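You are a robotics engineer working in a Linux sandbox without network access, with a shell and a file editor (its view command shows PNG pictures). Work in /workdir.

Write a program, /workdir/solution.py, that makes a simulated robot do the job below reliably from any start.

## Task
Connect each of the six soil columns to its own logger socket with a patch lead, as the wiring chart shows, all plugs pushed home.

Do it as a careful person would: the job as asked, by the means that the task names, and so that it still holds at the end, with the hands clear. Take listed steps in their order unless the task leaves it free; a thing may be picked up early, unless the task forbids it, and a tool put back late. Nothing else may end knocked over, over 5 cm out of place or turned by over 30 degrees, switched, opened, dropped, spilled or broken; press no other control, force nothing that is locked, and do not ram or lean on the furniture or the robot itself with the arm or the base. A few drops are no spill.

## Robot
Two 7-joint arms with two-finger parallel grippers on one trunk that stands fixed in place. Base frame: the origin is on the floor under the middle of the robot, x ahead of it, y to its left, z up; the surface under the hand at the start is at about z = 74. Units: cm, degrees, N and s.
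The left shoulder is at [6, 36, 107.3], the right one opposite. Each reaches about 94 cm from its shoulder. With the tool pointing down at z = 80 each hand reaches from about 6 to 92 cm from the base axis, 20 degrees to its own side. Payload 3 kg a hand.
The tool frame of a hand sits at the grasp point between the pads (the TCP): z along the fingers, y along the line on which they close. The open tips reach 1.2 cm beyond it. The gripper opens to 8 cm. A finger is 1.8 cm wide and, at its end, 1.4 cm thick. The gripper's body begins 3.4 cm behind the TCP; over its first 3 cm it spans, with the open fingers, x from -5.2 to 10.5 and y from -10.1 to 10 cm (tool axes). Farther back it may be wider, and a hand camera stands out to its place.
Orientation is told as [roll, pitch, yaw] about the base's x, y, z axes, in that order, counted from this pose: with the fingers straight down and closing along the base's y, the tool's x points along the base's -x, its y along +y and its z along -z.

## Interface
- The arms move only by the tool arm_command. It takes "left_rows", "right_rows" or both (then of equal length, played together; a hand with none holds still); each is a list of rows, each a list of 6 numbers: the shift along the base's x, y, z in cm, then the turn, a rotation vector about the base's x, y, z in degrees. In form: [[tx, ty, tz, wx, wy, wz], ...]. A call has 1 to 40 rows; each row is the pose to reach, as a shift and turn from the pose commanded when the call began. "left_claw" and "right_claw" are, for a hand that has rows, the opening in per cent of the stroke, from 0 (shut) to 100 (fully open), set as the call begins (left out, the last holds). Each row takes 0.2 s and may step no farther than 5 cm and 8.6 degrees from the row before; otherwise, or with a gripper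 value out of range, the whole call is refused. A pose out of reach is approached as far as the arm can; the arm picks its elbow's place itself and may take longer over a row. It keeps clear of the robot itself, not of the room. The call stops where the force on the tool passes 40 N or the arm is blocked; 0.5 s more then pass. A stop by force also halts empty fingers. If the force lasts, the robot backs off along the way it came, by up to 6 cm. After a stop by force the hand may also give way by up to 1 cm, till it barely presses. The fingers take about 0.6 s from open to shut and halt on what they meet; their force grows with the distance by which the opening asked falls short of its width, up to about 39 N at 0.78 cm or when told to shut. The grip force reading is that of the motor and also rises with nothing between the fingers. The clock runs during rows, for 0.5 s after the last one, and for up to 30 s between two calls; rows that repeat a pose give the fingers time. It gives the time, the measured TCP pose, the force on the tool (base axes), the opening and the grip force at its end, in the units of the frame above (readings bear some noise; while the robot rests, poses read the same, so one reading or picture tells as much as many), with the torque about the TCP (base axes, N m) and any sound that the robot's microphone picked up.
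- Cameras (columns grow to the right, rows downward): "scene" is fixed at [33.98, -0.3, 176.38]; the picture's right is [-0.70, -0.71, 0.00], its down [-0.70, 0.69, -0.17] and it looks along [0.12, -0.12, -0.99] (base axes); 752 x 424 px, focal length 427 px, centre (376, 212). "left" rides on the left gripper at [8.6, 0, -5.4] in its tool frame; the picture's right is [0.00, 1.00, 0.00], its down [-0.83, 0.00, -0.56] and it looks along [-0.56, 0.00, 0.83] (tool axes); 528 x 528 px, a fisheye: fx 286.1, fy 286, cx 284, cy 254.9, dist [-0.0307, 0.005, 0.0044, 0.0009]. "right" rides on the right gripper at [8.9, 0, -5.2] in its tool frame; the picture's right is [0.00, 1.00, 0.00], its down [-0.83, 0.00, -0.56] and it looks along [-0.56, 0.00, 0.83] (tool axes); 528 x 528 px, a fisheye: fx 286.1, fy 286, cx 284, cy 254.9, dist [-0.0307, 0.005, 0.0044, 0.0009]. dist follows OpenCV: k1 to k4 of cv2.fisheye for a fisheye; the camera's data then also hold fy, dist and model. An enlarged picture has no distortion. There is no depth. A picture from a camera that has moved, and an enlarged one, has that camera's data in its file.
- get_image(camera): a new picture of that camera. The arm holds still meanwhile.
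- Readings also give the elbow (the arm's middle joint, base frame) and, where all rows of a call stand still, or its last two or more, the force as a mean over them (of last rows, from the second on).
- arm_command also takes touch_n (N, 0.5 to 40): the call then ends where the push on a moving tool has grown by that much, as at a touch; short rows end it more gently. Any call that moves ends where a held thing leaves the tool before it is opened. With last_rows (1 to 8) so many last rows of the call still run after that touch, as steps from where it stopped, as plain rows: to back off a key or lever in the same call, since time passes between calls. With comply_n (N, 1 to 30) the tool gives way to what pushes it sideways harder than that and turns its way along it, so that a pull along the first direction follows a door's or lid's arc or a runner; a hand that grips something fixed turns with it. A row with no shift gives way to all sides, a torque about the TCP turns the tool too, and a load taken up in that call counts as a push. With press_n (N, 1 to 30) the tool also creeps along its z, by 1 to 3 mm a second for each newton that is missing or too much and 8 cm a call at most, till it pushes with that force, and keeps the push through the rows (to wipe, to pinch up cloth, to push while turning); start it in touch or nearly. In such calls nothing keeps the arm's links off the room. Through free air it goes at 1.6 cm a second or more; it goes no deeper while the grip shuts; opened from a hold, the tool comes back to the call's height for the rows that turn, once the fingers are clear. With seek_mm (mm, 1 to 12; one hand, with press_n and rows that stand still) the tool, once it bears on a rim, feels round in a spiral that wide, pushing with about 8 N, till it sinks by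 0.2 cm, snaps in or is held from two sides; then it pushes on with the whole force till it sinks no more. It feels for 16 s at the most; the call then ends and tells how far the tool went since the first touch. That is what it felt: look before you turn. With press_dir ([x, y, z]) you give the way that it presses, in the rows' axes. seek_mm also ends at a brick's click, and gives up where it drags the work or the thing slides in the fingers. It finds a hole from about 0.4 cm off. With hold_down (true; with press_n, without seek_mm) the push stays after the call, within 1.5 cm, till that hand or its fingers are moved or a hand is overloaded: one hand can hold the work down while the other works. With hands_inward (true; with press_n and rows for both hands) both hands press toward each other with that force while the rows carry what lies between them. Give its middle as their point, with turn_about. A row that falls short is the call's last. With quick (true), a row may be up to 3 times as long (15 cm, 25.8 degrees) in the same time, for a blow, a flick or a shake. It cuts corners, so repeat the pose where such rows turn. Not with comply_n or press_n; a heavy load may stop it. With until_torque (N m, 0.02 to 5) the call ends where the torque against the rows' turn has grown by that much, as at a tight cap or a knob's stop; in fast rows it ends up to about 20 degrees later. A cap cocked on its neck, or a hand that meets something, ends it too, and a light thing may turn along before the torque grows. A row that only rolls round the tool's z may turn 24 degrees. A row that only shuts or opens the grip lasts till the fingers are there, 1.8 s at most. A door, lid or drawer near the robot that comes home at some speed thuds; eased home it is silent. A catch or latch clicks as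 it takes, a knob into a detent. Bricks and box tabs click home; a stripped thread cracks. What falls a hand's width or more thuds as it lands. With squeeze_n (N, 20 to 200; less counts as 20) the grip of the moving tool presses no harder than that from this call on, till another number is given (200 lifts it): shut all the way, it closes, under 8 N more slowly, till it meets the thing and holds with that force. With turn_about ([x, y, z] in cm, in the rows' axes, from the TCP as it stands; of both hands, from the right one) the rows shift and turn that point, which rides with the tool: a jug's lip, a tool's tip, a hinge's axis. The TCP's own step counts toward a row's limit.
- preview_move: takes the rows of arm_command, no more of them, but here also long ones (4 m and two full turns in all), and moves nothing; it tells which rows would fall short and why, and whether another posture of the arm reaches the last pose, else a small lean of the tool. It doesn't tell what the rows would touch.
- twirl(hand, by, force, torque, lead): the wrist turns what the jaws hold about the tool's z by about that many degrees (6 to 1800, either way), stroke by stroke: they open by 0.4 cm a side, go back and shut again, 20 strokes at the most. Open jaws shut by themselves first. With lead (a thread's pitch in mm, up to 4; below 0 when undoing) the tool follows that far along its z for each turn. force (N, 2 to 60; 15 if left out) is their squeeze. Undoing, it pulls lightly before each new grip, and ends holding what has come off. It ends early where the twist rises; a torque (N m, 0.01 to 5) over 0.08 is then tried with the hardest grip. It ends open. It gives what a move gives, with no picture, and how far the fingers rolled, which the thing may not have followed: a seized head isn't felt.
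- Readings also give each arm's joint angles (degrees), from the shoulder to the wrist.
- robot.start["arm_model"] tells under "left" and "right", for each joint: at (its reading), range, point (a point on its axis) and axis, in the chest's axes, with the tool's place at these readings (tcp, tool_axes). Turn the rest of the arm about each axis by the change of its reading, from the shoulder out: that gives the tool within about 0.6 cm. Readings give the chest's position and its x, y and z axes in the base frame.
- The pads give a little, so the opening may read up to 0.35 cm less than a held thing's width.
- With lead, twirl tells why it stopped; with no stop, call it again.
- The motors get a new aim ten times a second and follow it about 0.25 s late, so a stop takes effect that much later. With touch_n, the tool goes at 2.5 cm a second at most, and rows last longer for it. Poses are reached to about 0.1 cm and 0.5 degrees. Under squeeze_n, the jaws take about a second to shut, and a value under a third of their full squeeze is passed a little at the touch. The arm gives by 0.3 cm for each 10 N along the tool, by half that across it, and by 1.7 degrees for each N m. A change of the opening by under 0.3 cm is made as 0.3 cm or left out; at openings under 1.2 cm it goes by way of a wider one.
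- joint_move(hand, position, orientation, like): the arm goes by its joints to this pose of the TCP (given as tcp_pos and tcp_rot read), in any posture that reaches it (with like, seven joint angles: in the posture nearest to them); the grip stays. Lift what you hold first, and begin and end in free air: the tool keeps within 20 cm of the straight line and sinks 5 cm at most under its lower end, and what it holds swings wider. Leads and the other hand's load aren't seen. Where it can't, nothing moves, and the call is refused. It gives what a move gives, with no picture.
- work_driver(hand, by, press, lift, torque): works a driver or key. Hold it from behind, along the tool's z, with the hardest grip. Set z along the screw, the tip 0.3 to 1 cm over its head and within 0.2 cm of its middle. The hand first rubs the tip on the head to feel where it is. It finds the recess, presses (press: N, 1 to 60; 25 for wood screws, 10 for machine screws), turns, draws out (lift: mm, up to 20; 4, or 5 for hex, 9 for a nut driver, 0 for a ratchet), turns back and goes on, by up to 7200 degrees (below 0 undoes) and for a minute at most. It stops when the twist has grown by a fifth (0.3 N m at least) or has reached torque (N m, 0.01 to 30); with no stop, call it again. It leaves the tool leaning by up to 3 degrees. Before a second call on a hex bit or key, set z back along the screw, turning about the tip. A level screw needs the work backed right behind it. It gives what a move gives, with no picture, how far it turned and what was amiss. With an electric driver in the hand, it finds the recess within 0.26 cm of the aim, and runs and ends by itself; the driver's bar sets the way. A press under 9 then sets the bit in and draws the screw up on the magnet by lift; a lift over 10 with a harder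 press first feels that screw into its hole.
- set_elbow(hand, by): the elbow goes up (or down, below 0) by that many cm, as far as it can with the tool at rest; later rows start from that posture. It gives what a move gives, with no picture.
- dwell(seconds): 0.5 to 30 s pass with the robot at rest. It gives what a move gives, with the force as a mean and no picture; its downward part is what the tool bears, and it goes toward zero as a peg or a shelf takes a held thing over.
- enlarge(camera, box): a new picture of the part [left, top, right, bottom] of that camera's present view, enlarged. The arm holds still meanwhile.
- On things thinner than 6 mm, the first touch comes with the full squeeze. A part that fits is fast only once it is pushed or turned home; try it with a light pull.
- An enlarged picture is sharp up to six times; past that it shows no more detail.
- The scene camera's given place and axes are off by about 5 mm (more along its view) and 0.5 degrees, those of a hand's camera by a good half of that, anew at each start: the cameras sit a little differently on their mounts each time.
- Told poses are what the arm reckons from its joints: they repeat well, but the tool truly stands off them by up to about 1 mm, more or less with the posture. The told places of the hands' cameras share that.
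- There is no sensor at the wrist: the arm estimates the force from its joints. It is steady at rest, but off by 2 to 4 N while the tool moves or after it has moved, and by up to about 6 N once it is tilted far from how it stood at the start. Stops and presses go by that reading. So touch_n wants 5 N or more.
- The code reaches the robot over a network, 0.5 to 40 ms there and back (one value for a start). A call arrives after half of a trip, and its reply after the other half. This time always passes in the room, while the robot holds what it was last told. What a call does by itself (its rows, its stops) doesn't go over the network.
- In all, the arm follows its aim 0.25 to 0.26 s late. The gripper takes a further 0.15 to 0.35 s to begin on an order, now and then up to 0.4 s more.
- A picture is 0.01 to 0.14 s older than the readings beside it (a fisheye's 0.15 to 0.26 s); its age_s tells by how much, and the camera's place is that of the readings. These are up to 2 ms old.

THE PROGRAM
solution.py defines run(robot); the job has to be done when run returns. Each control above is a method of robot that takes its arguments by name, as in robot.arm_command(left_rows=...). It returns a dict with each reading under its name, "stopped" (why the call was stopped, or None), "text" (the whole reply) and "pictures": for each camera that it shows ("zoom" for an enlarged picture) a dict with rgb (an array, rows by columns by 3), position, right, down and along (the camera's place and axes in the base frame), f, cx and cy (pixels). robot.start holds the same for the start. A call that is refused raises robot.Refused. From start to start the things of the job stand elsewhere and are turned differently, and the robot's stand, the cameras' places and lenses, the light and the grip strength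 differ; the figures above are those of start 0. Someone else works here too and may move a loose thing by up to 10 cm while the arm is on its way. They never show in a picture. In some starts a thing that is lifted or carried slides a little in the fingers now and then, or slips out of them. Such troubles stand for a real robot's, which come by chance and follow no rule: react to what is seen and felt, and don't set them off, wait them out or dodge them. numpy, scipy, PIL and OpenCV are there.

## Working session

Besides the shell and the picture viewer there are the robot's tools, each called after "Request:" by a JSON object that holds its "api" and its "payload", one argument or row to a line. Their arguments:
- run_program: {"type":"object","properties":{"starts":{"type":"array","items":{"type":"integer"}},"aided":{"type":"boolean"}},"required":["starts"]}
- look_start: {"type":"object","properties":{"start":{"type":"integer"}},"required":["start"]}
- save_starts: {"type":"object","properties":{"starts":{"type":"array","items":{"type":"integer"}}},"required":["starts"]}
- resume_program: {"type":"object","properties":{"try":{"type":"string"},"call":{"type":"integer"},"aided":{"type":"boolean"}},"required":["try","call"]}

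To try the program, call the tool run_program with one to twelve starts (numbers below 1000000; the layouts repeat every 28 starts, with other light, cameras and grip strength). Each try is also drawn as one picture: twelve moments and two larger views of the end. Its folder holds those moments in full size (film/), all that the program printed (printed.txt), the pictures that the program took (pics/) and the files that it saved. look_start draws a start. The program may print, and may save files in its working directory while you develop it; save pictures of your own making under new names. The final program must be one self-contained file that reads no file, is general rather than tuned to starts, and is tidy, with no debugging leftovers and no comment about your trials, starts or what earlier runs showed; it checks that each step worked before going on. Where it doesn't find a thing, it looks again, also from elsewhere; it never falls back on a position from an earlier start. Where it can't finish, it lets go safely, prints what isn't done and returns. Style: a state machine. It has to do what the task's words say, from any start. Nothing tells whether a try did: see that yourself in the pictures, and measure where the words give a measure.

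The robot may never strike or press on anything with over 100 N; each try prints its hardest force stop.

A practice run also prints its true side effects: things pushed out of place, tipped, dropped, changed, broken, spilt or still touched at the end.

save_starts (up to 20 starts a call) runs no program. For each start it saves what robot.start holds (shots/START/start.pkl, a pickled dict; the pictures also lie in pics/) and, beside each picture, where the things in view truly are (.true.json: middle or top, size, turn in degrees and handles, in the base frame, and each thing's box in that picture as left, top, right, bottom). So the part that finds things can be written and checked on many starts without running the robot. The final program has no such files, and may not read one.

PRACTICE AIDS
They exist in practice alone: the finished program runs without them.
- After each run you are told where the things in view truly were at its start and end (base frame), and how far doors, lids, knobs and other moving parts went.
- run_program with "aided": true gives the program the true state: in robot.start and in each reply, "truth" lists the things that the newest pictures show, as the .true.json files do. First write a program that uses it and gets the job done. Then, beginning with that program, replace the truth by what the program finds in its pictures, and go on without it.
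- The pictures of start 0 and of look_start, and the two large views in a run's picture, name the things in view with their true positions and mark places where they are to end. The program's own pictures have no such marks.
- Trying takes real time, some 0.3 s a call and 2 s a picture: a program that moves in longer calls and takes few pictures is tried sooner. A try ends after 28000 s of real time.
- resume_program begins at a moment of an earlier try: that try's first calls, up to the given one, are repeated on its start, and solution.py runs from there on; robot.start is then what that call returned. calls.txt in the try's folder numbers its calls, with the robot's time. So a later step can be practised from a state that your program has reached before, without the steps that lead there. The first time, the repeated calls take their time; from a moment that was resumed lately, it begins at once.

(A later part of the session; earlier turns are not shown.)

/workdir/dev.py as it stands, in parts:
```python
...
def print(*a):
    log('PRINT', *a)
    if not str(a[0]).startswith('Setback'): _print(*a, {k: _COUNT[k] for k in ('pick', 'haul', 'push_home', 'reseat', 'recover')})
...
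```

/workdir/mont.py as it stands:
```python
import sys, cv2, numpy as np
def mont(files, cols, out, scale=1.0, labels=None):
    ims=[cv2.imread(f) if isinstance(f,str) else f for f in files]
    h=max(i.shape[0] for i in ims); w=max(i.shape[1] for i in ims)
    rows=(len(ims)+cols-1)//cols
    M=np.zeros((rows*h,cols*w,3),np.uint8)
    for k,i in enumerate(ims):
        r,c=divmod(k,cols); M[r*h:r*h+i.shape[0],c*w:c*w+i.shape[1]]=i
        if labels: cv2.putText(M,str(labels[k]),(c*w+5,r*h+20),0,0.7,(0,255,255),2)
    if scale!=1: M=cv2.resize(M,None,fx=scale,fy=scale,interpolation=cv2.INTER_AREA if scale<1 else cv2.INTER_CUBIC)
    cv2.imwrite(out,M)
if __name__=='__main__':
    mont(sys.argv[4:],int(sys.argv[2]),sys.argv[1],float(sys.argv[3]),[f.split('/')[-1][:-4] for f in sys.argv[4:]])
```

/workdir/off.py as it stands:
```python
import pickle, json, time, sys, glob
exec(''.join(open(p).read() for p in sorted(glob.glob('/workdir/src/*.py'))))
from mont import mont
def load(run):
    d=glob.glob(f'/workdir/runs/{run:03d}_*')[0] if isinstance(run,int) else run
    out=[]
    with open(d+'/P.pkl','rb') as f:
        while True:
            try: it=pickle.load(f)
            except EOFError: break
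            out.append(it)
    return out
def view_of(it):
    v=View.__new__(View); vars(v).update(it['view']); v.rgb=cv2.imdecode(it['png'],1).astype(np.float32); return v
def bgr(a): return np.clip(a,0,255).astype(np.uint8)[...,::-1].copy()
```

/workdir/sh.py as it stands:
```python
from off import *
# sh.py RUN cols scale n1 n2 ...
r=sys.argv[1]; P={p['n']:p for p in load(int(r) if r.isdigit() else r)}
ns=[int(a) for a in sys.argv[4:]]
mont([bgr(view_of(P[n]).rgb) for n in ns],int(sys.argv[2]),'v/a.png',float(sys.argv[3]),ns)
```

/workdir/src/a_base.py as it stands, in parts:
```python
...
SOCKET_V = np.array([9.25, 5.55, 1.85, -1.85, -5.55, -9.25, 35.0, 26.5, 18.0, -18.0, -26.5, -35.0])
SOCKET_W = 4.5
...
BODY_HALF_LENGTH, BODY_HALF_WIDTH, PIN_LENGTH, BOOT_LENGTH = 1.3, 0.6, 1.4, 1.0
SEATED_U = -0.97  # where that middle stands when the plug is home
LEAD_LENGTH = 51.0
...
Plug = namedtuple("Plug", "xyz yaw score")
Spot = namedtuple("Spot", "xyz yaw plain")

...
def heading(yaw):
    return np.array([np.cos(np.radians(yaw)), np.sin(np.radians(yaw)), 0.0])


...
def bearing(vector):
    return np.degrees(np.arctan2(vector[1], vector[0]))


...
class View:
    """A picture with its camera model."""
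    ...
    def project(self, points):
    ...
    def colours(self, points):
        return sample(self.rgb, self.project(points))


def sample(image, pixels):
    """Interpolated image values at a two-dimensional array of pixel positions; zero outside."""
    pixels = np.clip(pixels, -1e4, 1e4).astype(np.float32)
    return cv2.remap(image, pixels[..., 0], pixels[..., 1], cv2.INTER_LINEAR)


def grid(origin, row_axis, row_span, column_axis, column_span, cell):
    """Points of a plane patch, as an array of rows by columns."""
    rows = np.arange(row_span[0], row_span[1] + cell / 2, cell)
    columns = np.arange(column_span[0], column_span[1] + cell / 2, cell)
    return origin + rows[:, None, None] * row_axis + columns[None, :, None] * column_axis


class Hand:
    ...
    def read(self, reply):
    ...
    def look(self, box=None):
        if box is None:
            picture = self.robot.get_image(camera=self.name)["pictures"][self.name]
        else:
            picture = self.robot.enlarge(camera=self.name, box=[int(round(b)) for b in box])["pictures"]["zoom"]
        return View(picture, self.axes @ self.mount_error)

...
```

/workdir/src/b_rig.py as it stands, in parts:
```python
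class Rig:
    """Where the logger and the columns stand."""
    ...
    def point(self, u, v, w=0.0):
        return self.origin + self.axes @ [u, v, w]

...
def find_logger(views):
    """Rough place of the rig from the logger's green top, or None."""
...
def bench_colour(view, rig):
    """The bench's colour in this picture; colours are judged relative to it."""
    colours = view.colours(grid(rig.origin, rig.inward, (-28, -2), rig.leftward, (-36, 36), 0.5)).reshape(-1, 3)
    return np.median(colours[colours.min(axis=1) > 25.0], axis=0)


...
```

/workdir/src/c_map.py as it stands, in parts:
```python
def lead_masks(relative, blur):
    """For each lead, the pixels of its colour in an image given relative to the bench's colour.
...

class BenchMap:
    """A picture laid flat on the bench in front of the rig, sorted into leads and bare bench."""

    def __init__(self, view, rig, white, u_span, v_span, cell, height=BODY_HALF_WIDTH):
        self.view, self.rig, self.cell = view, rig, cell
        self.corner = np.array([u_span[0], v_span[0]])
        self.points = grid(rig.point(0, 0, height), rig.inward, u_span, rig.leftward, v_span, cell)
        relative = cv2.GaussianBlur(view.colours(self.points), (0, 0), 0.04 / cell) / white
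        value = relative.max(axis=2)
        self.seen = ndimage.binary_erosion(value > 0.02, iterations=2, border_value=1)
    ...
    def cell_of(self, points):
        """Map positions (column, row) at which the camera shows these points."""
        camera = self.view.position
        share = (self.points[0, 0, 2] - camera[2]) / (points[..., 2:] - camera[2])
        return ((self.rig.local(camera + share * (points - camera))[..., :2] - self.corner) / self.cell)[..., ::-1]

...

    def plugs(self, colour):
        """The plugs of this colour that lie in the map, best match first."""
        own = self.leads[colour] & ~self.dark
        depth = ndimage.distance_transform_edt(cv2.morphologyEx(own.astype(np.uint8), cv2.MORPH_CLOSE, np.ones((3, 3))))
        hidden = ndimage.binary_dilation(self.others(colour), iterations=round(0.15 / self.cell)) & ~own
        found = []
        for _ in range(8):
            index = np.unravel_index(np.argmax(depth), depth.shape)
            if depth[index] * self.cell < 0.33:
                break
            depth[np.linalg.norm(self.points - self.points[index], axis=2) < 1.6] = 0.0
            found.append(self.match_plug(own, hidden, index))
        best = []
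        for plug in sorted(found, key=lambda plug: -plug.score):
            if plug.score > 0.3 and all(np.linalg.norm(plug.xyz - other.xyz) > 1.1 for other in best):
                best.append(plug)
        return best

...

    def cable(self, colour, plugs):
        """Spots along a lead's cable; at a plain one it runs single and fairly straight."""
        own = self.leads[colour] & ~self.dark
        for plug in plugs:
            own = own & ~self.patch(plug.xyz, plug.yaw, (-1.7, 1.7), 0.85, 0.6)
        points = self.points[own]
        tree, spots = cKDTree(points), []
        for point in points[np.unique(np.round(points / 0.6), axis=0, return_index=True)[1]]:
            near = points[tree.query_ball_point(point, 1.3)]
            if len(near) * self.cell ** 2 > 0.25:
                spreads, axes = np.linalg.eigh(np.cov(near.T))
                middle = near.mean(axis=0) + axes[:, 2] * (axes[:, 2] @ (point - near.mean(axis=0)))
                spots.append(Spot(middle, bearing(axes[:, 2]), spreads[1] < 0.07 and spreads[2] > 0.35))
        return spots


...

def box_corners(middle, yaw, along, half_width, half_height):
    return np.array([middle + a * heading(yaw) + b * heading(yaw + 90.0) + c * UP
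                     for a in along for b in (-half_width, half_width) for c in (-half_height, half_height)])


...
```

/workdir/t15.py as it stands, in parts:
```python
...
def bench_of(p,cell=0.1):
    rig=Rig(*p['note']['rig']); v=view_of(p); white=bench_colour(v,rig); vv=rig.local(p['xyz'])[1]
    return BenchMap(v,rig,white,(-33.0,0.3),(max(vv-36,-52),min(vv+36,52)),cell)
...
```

```bash
cd /workdir && python3 - <<'E'
import pickle
exec(''.join(open(f'src/{n}.py').read() for n in ('a_base','b_rig','c_map')))
from mont import mont
ims=[];idx=list(range(0,28))
for i in idx:
    s=pickle.load(open(f'shots/{i}/start.pkl','rb'))
    views=[View(s['pictures'][n]) for n in ('left','right')]
    rig=find_logger(views)
    P=grid(rig.point(0,0,0.4),-rig.inward,(-6,36),-rig.leftward,(-48,72),0.3)
    a=views[0].colours(P); b=views[1].colours(P)
    w=int(48/0.3)
    im=np.hstack([a[:,:w]/bench_colour(views[0],rig),b[:,w:]/bench_colour(views[1],rig)])*150
    im=np.clip(im,0,255).astype(np.uint8)[...,::-1].copy()
    for v in (40,50,60): cv2.line(im,(int((48+v)/.3),0),(int((48+v)/.3),8),(0,0,255),1)
    ims.append(im)
mont(ims,4,'v/a.png',1.0,idx)
E
```

```text
(no output)
```

View /workdir/v/a.png

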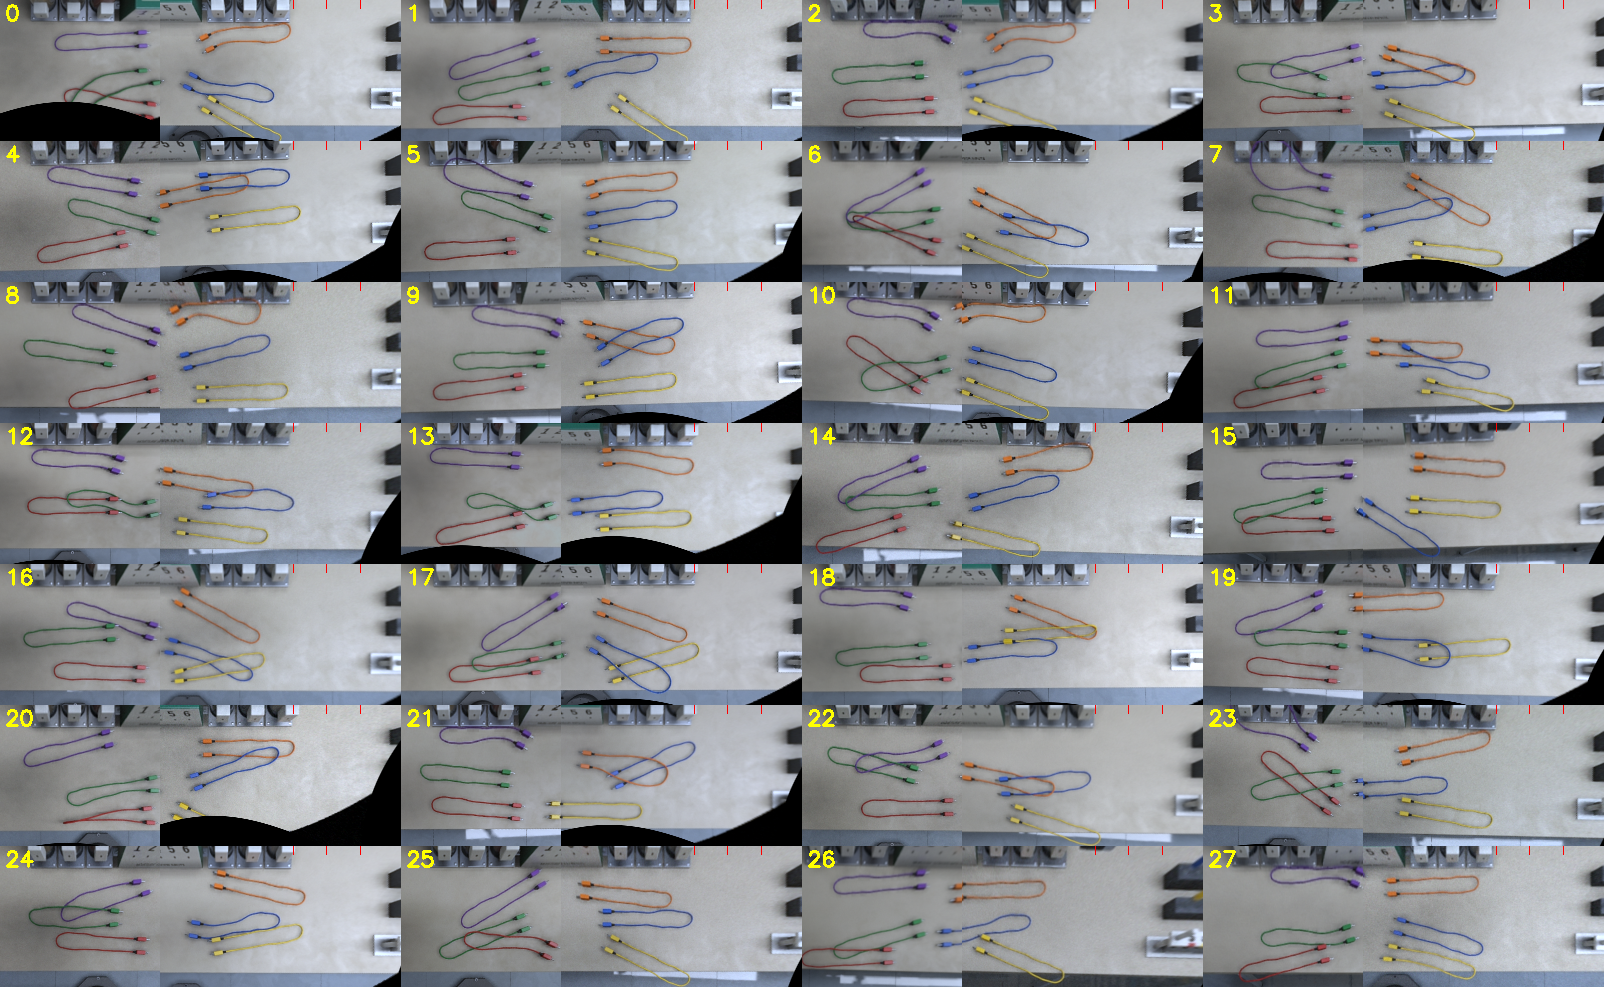

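```bash
cd /workdir && cp -r src src_old2 && python3 - <<'E'
import re
s=open('src/c_map.py').read()
a=s.index('    def cable(self, colour, plugs):'); b=s.index('def box_corners')
s=s[:a]+'''    def trace(self, colour, middle, yaw):
        """Follow a lead's cable from the plug at this place, also under other leads, as far as it shows.

        Each spot gives the heading back toward the plug and the length from the plug's middle.
        """
        own = self.leads[colour] & ~self.dark
        depth = ndimage.distance_transform_edt(own) * self.cell
        support = np.where(own, np.minimum(1.3 + 3.0 * depth, 1.9), 0.8 * (self.coloured | self.dark)).astype(np.float32)
        first, step, turns = BODY_HALF_LENGTH + BOOT_LENGTH, 0.6, np.radians(np.arange(-21.0, 21.1, 7.0))
        column, row = self.cell_of(middle - first * heading(yaw))
        ways = -np.exp(1j * np.radians(yaw - self.rig.yaw + np.repeat([-15.0, 0.0, 15.0], 5)))
        paths = (row + 1j * column + 1j * ways * np.tile(np.linspace(-0.4, 0.4, 5), 3) / self.cell)[:, None]
        scores, best_score, best = np.zeros(len(ways)), 1.0, None
        for _ in range(round((LEAD_LENGTH - 2.0 * first) / step)):
            ways = np.outer(ways, np.exp(1j * turns))
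            ends = paths[:, -1:] + ways * step / self.cell
            scores = scores[:, None] + sample(support, np.stack([ends.imag, ends.real], axis=-1)) - 0.9 - 2.5 * turns ** 2
            ways, ends, scores = ways.ravel(), ends.ravel(), scores.ravel()
            order = np.argsort(-scores)
            states = np.round(ends * self.cell / 0.15) + 1e4 * np.round(np.angle(ways) / 0.15)
            keep = order[np.sort(np.unique(states[order], return_index=True)[1])[:300]]
            paths, ways, scores = np.column_stack([paths[keep // len(turns)], ends[keep]]), ways[keep], scores[keep]
            if scores[0] > best_score:
                best_score, best = scores[0], paths[0]
        if best is None:
            return []
        points = self.points[0, 0] + self.cell * (np.outer(best.real, self.rig.inward) + np.outer(best.imag, self.rig.leftward))
        tangents = ndimage.gaussian_filter1d(points, 1.0, axis=0, order=1, mode="nearest")
        return [Spot(point, bearing(-tangent), first + step * k) for k, (point, tangent) in enumerate(zip(points, tangents))]

    def clutter(self, spots):
        """For each spot of a cable, the offsets of the nearby cells that show anything but this stretch of it."""
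        things = self.points[self.coloured | self.dark]
        tree, line = cKDTree(things), np.array([spot.xyz for spot in spots])
        for k, spot in enumerate(spots):
            near = things[tree.query_ball_point(spot.xyz, 3.4)]
            yield near[np.linalg.norm(near[:, None] - line[max(k - 4, 0):k + 5], axis=2).min(axis=1) > 0.55] - spot.xyz


'''+s[b:]
s=s.replace('''    def plugs(self, colour):
        """The plugs of this colour that lie in the map, best match first."""''','''    def plugs(self, colour, least_score=0.3):
        """The plugs of this colour that lie in the map, best match first."""''').replace("if plug.score > 0.3 and","if plug.score > least_score and")
open('src/c_map.py','w').write(s)
s=open('src/a_base.py').read()
s=s.replace('Spot = namedtuple("Spot", "xyz yaw plain")','Spot = namedtuple("Spot", "xyz yaw length")')
open('src/a_base.py','w').write(s)
E
cat > t17.py <<'E'
from t15 import *
ims=[];names=[]
for a in sys.argv[1:]:
    r,ns=a.split(':'); P={p['n']:p for p in load('runs/'+r)}
    for n in map(int,ns.split(',')):
        p=P[n]; b=bench_of(p); c=p['note']['colour']; im=bgr(b.view.colours(b.points)*1.2); t=time.time()
        ends=[(x.xyz,x.yaw) for x in b.plugs(c)[:2]]+[(b.rig.point(SEATED_U,SOCKET_V[i],SOCKET_W),b.rig.yaw) for i,k in p['note']['plugged'].items() if k==c]
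        L=[]
        for e,col in zip(ends,((255,255,255),(255,255,0),(0,255,255))):
            sp=b.trace(c,*e); L.append(round(sp[-1].length) if sp else 0)
            for s in sp[::2]:
                if s.length<28: cv2.circle(im,tuple(np.round(b.cell_of(s.xyz)).astype(int).tolist()),1,col,-1)
        o=np.zeros((334,721,3),np.uint8); o[:im.shape[0],:im.shape[1]]=im; ims.append(o); names.append(f'{r[-2:]}:{n} {c} {L}')
print(time.time()-t)
mont(ims,3,'v/a.png',0.73,names)
E
python3 t17.py 015_start31:79,161,391 015_start32:212,358,433 015_start33:85,346 015_start35:77,225 015_start36:28 015_start37:354 015_start38:28,136,363 015_start34:108 015_start40:83 015_start39:388
```

```text
1.1338045597076416
```

View /workdir/v/a.png

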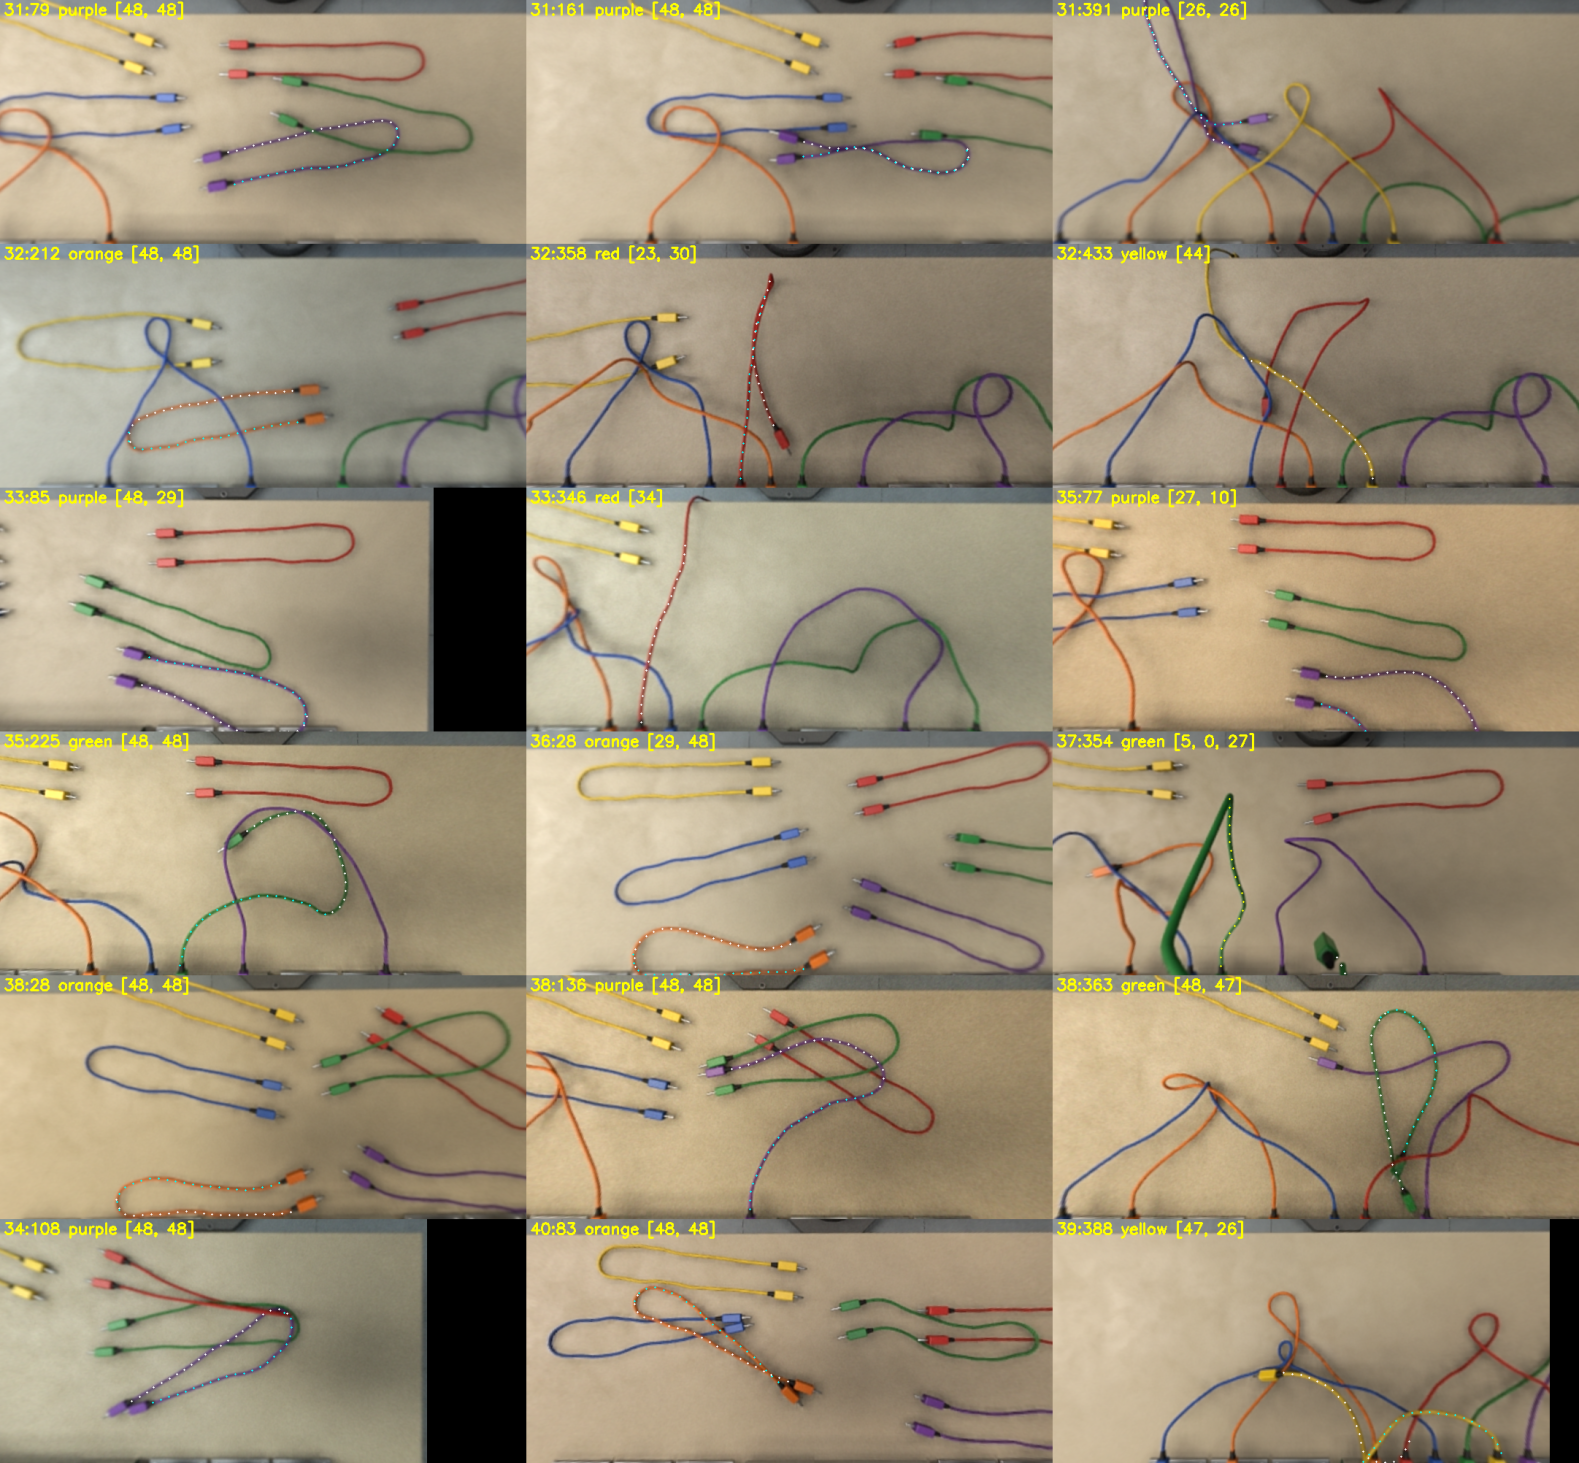

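```bash
cd /workdir && python3 - <<'E'
s=open('src/c_map.py').read()
s=s.replace('''class BenchMap:
''','''def snagged_finger(hand, held=None):
    """The side, along the tool's y, of a finger that has a cable on the ledge over its pad; or 0."""
    view = hand.look()
    relative = cv2.GaussianBlur(view.rgb, (0, 0), 1.0) / hand.white
    for side in (-1, 1):
        ledge = grid(hand.xyz + hand.axes @ [0.0, side * hand.gap / 2, -0.6], hand.axes[:, 0], (-0.6, 0.6),
                     side * hand.axes[:, 1], (0.15, 1.3), 0.05)
        masks = lead_masks(sample(relative, view.project(ledge)), 0)
        if any(mask.mean() > 0.12 for colour, mask in masks.items() if colour != held):
            return side
    return 0


class BenchMap:
''',1)
open('src/c_map.py','w').write(s)
E
cat > t18.py <<'E'
from off import *
import types
rows=[];ims=[];names=[]
for d in sorted(glob.glob('runs/01[45]_*')):
    for p in load(d):
        if not p['tag'].startswith('overview') : continue
        v=view_of(p); white=bench_colour(v,Rig(*p['note']['rig'])); rel=cv2.GaussianBlur(v.rgb,(0,0),1.0)/white
        best=0; im=bgr(v.rgb*1.5)
        for side in (-1,1):
            ledge=grid(p['xyz']+p['axes']@[0,side*p['gap']/2,-0.6],p['axes'][:,0],(-0.6,0.6),side*p['axes'][:,1],(0.15,1.3),0.05)
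            px=v.project(ledge); m=lead_masks(sample(rel,px),0)
            best=max(best,max(x.mean() for x in m.values()))
            cv2.polylines(im,[np.array([px[0,0],px[0,-1],px[-1,-1],px[-1,0]]).astype(np.int32)],True,(255,255,255),1)
        rows.append((best,d[-2:],p['n'],p['gap'],im[300:450,100:460]))
rows.sort(key=lambda r:-r[0]); print(len(rows)); print([(round(r[0],2),r[1],r[2]) for r in rows[:40]])
sel=rows[:28]+[r for r in rows if r[3]>7][:4]
mont([r[4] for r in sel],4,'v/a.png',1.0,[f'{r[1]}:{r[2]} {r[0]:.2f}' for r in sel])
E
python3 t18.py
```

```text
487
[(np.float64(0.74), '34', 121), (np.float64(0.72), '34', 119), (np.float64(0.56), '33', 186), (np.float64(0.55), '33', 184), (np.float64(0.55), '33', 182), (np.float64(0.52), '41', 298), (np.float64(0.4), '37', 354), (np.float64(0.38), '41', 300), (np.float64(0.29), '31', 324), (np.float64(0.22), '36', 354), (np.float64(0.04), '36', 334), (np.float64(0.04), '36', 183), (np.float64(0.03), '36', 202), (np.float64(0.03), '34', 93), (np.float64(0.03), '36', 330), (np.float64(0.02), '36', 168), (np.float64(0.02), '36', 308), (np.float64(0.01), '32', 99), (np.float64(0.01), '36', 358), (np.float64(0.0), '32', 383), (np.float64(0.0), '32', 212), (np.float64(0.0), '33', 23), (np.float64(0.0), '35', 298), (0, 't0', 23), (0, 't0', 26), (0, 't0', 28), (0, 't0', 39), (0, 't0', 57), (0, 't0', 78), (0, 't0', 90), (0, 't0', 106), (0, 't0', 126), (0, 't0', 128), (0, 't0', 130), (0, 't0', 147), (0, 't0', 149), (0, 't0', 151), (0, 't0', 168), (0, 't0', 170), (0, 't0', 172)]
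```

View /workdir/v/a.png

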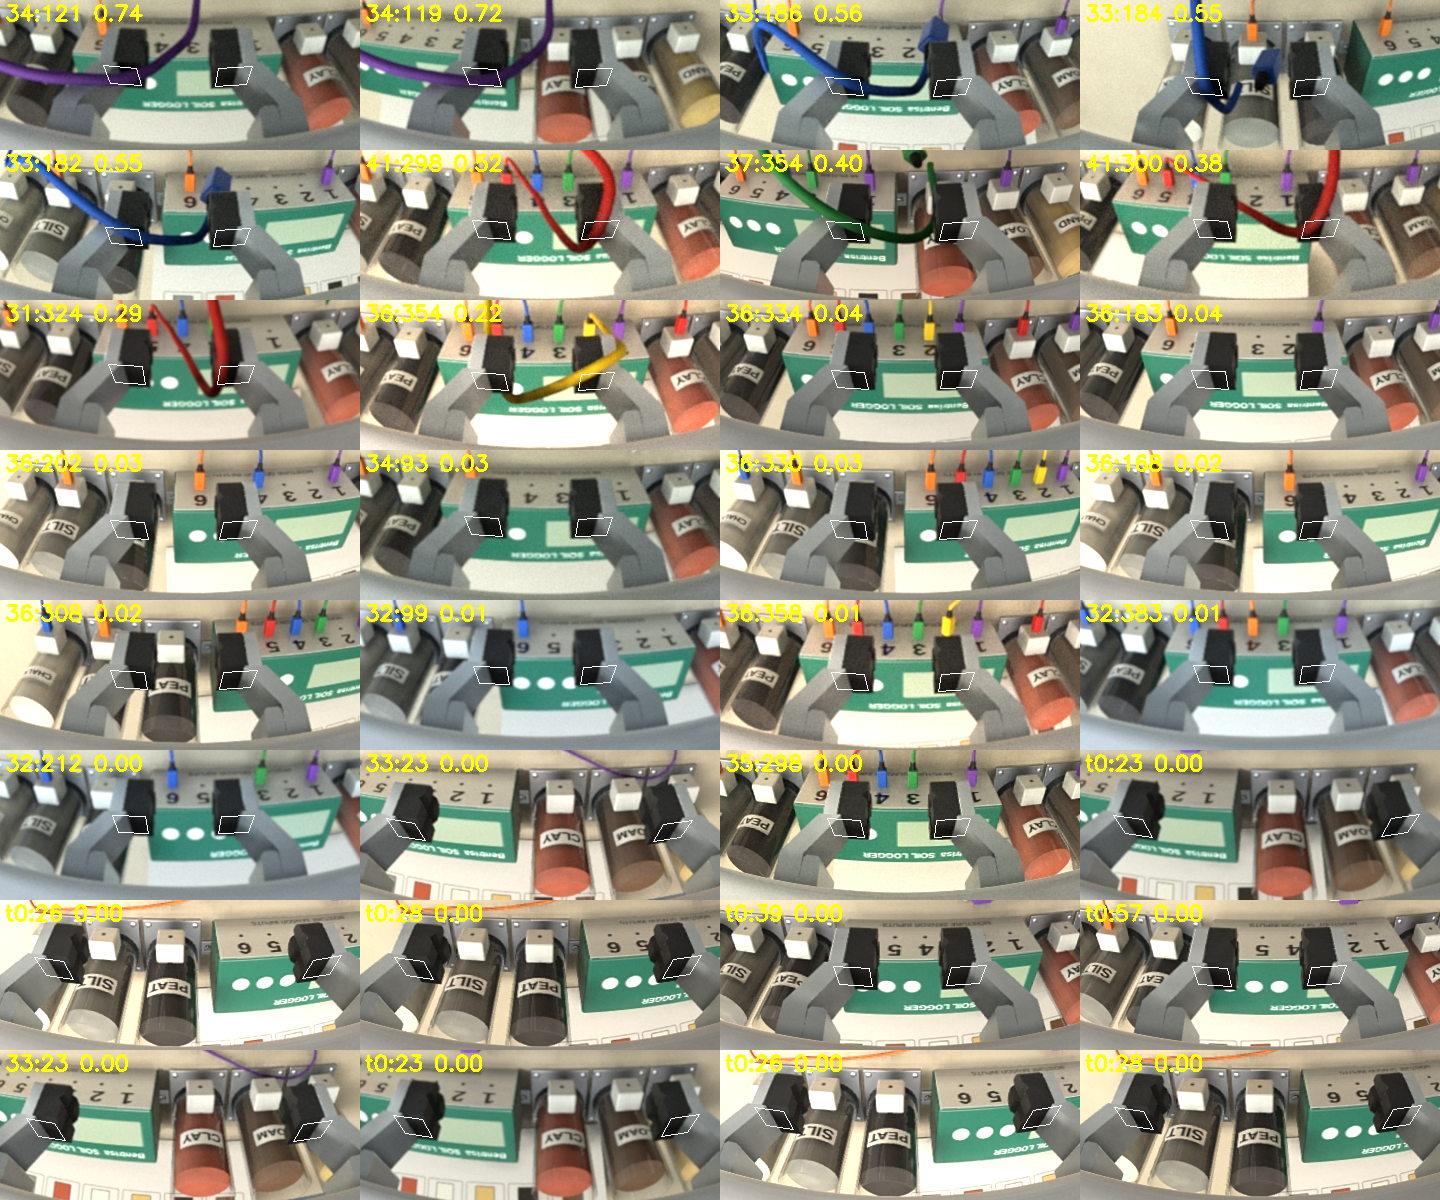

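```bash
cd /workdir && grep -n "def " src/c_map.py && awk '/^#191 /,/^#205 /' runs/014_start0/log.txt | cut -c1-170 && python3 sh.py runs/014_start0 2 1.2 202 205
```

```text
3:def lead_masks(relative, blur):
19:def snagged_finger(hand, held=None):
35:    def __init__(self, view, rig, white, u_span, v_span, cell, height=BODY_HALF_WIDTH):
52:    def cell_of(self, points):
58:    def stamp(self, image, points, value, origin=0.0):
63:    def plugs(self, colour, least_score=0.3):
81:    def match_plug(self, own, hidden, index):
92:        def trial(yaw):
107:    def patch(self, middle, yaw, along, half_width, half_height=0.0):
113:    def area(self, mask):
116:    def others(self, colour):
121:    def trace(self, colour, middle, yaw):
151:    def clutter(self, spots):
160:def box_corners(middle, yaw, along, half_width, half_height):
165:def ring(middle, axis, radius):
172:def fit_plug(view, white, colour, middle, yaw):
183:    def match(params):
197:    def merit(params):
#191 pic r close_map<haul
#192 t518 r grasp<haul n4   -> [ 47.77 -30.93  78.19] y76.0 t-0.2 F [0.8 0.3 0.3] gap 1.43    
#193 t520 r grasp<haul n8 {'touch_n': 7.0}  -> [ 47.79 -30.92  75.26] y75.9 t-0.1 F [ 0.5 -0.3  1.2] gap 1.43    
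#194 t522 r set_gap<grasp<haul n6  gap>0.0 -> [ 47.79 -30.92  75.26] y75.9 t-0.1 F [ 0.4 -0.3  1.1] gap 0.25    
#195 t530 r haul n7 {'touch_n': 10.0}  -> [ 44.49 -20.66  82.31] y80.5 t0.2 F [ 4.4 -2.8 -0.1] gap 0.25 stopped in row 6 (right hand): the force on the tool changed by as
!! SETBACK the right hand did not get to [ 43.9 -20.2  82.2]
PRINT Setback: the right hand did not get to [ 43.9 -20.2  82.2]
== recover blue socket 3 plug ([-17.6, -14.6, 0.6], 68.00, 0.60)
#196 t531 r let_go<recover n3 {'touch_n': 10.0}  -> [ 44.49 -20.63  82.35] y80.4 t0.1 F [ 4.8 -3.  -0.2] gap 0.25    
#197 t535 r let_go<recover n4 {'touch_n': 10.0}  -> [ 44.44 -20.71  75.75] y80.5 t0.1 F [ 3.5 -1.9  2.1] gap 0.25    
#198 t538 r set_gap<let_go<recover n6  gap>2.3 -> [ 45.03 -20.88  75.99] y80.4 t0.2 F [11.7 -4.8  2.4] gap 2.08    
#199 t539 r let_go<recover n6   -> [ 45.04 -20.85  83.69] y80.3 t0.2 F [22.  -7.5 -5. ] gap 1.98    
== survey blue socket 3 plug ([-17.6, -14.6, 0.6], 68.00, 0.60)
#200 t540 r retire<overview<survey n17   -> [ 46.08 -21.28  87.88] y79.6 t0.5 F [ 22.7  -6.4 -10. ] gap 1.95 stopped in row 3 (right hand): the force on the tool passed i
#201 straighten r [13, 0, 7, 153, -1, 25, -58] -> [8, 2, 2, 126, 2, 67, 10]
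#202 pic r overview<survey
   loose_plugs (([45.83, -17.47, 74.6], 87.00, 0.63))
   is_covered False
== pick blue socket 3 plug ([-21.1, -5.3, 0.6], 87.00, 0.63)
#203 t548 r pick n19  gap>2.3 -> [ 49.38 -21.85  94.07] y57.2 t7.8 F [ 4.4 -5.2 -3.5] gap 1.64 stopped in row 11 (right hand): the force on the tool passed its limit   
!! SETBACK the blue plug is out of the right hand's reach
PRINT Setback: the blue plug is out of the right hand's reach
== recover blue socket 3 plug ([-21.1, -5.3, 0.6], 87.00, 0.63)
== survey blue socket 3 plug ([-21.1, -5.3, 0.6], 87.00, 0.63)
#204 t552 r retire<overview<survey n13   -> [ 52.9  -17.44 100.03] y0.2 t-15.1 F [-1.3 -0.7  0.1] gap 1.86    
#205 pic r overview<survey
```

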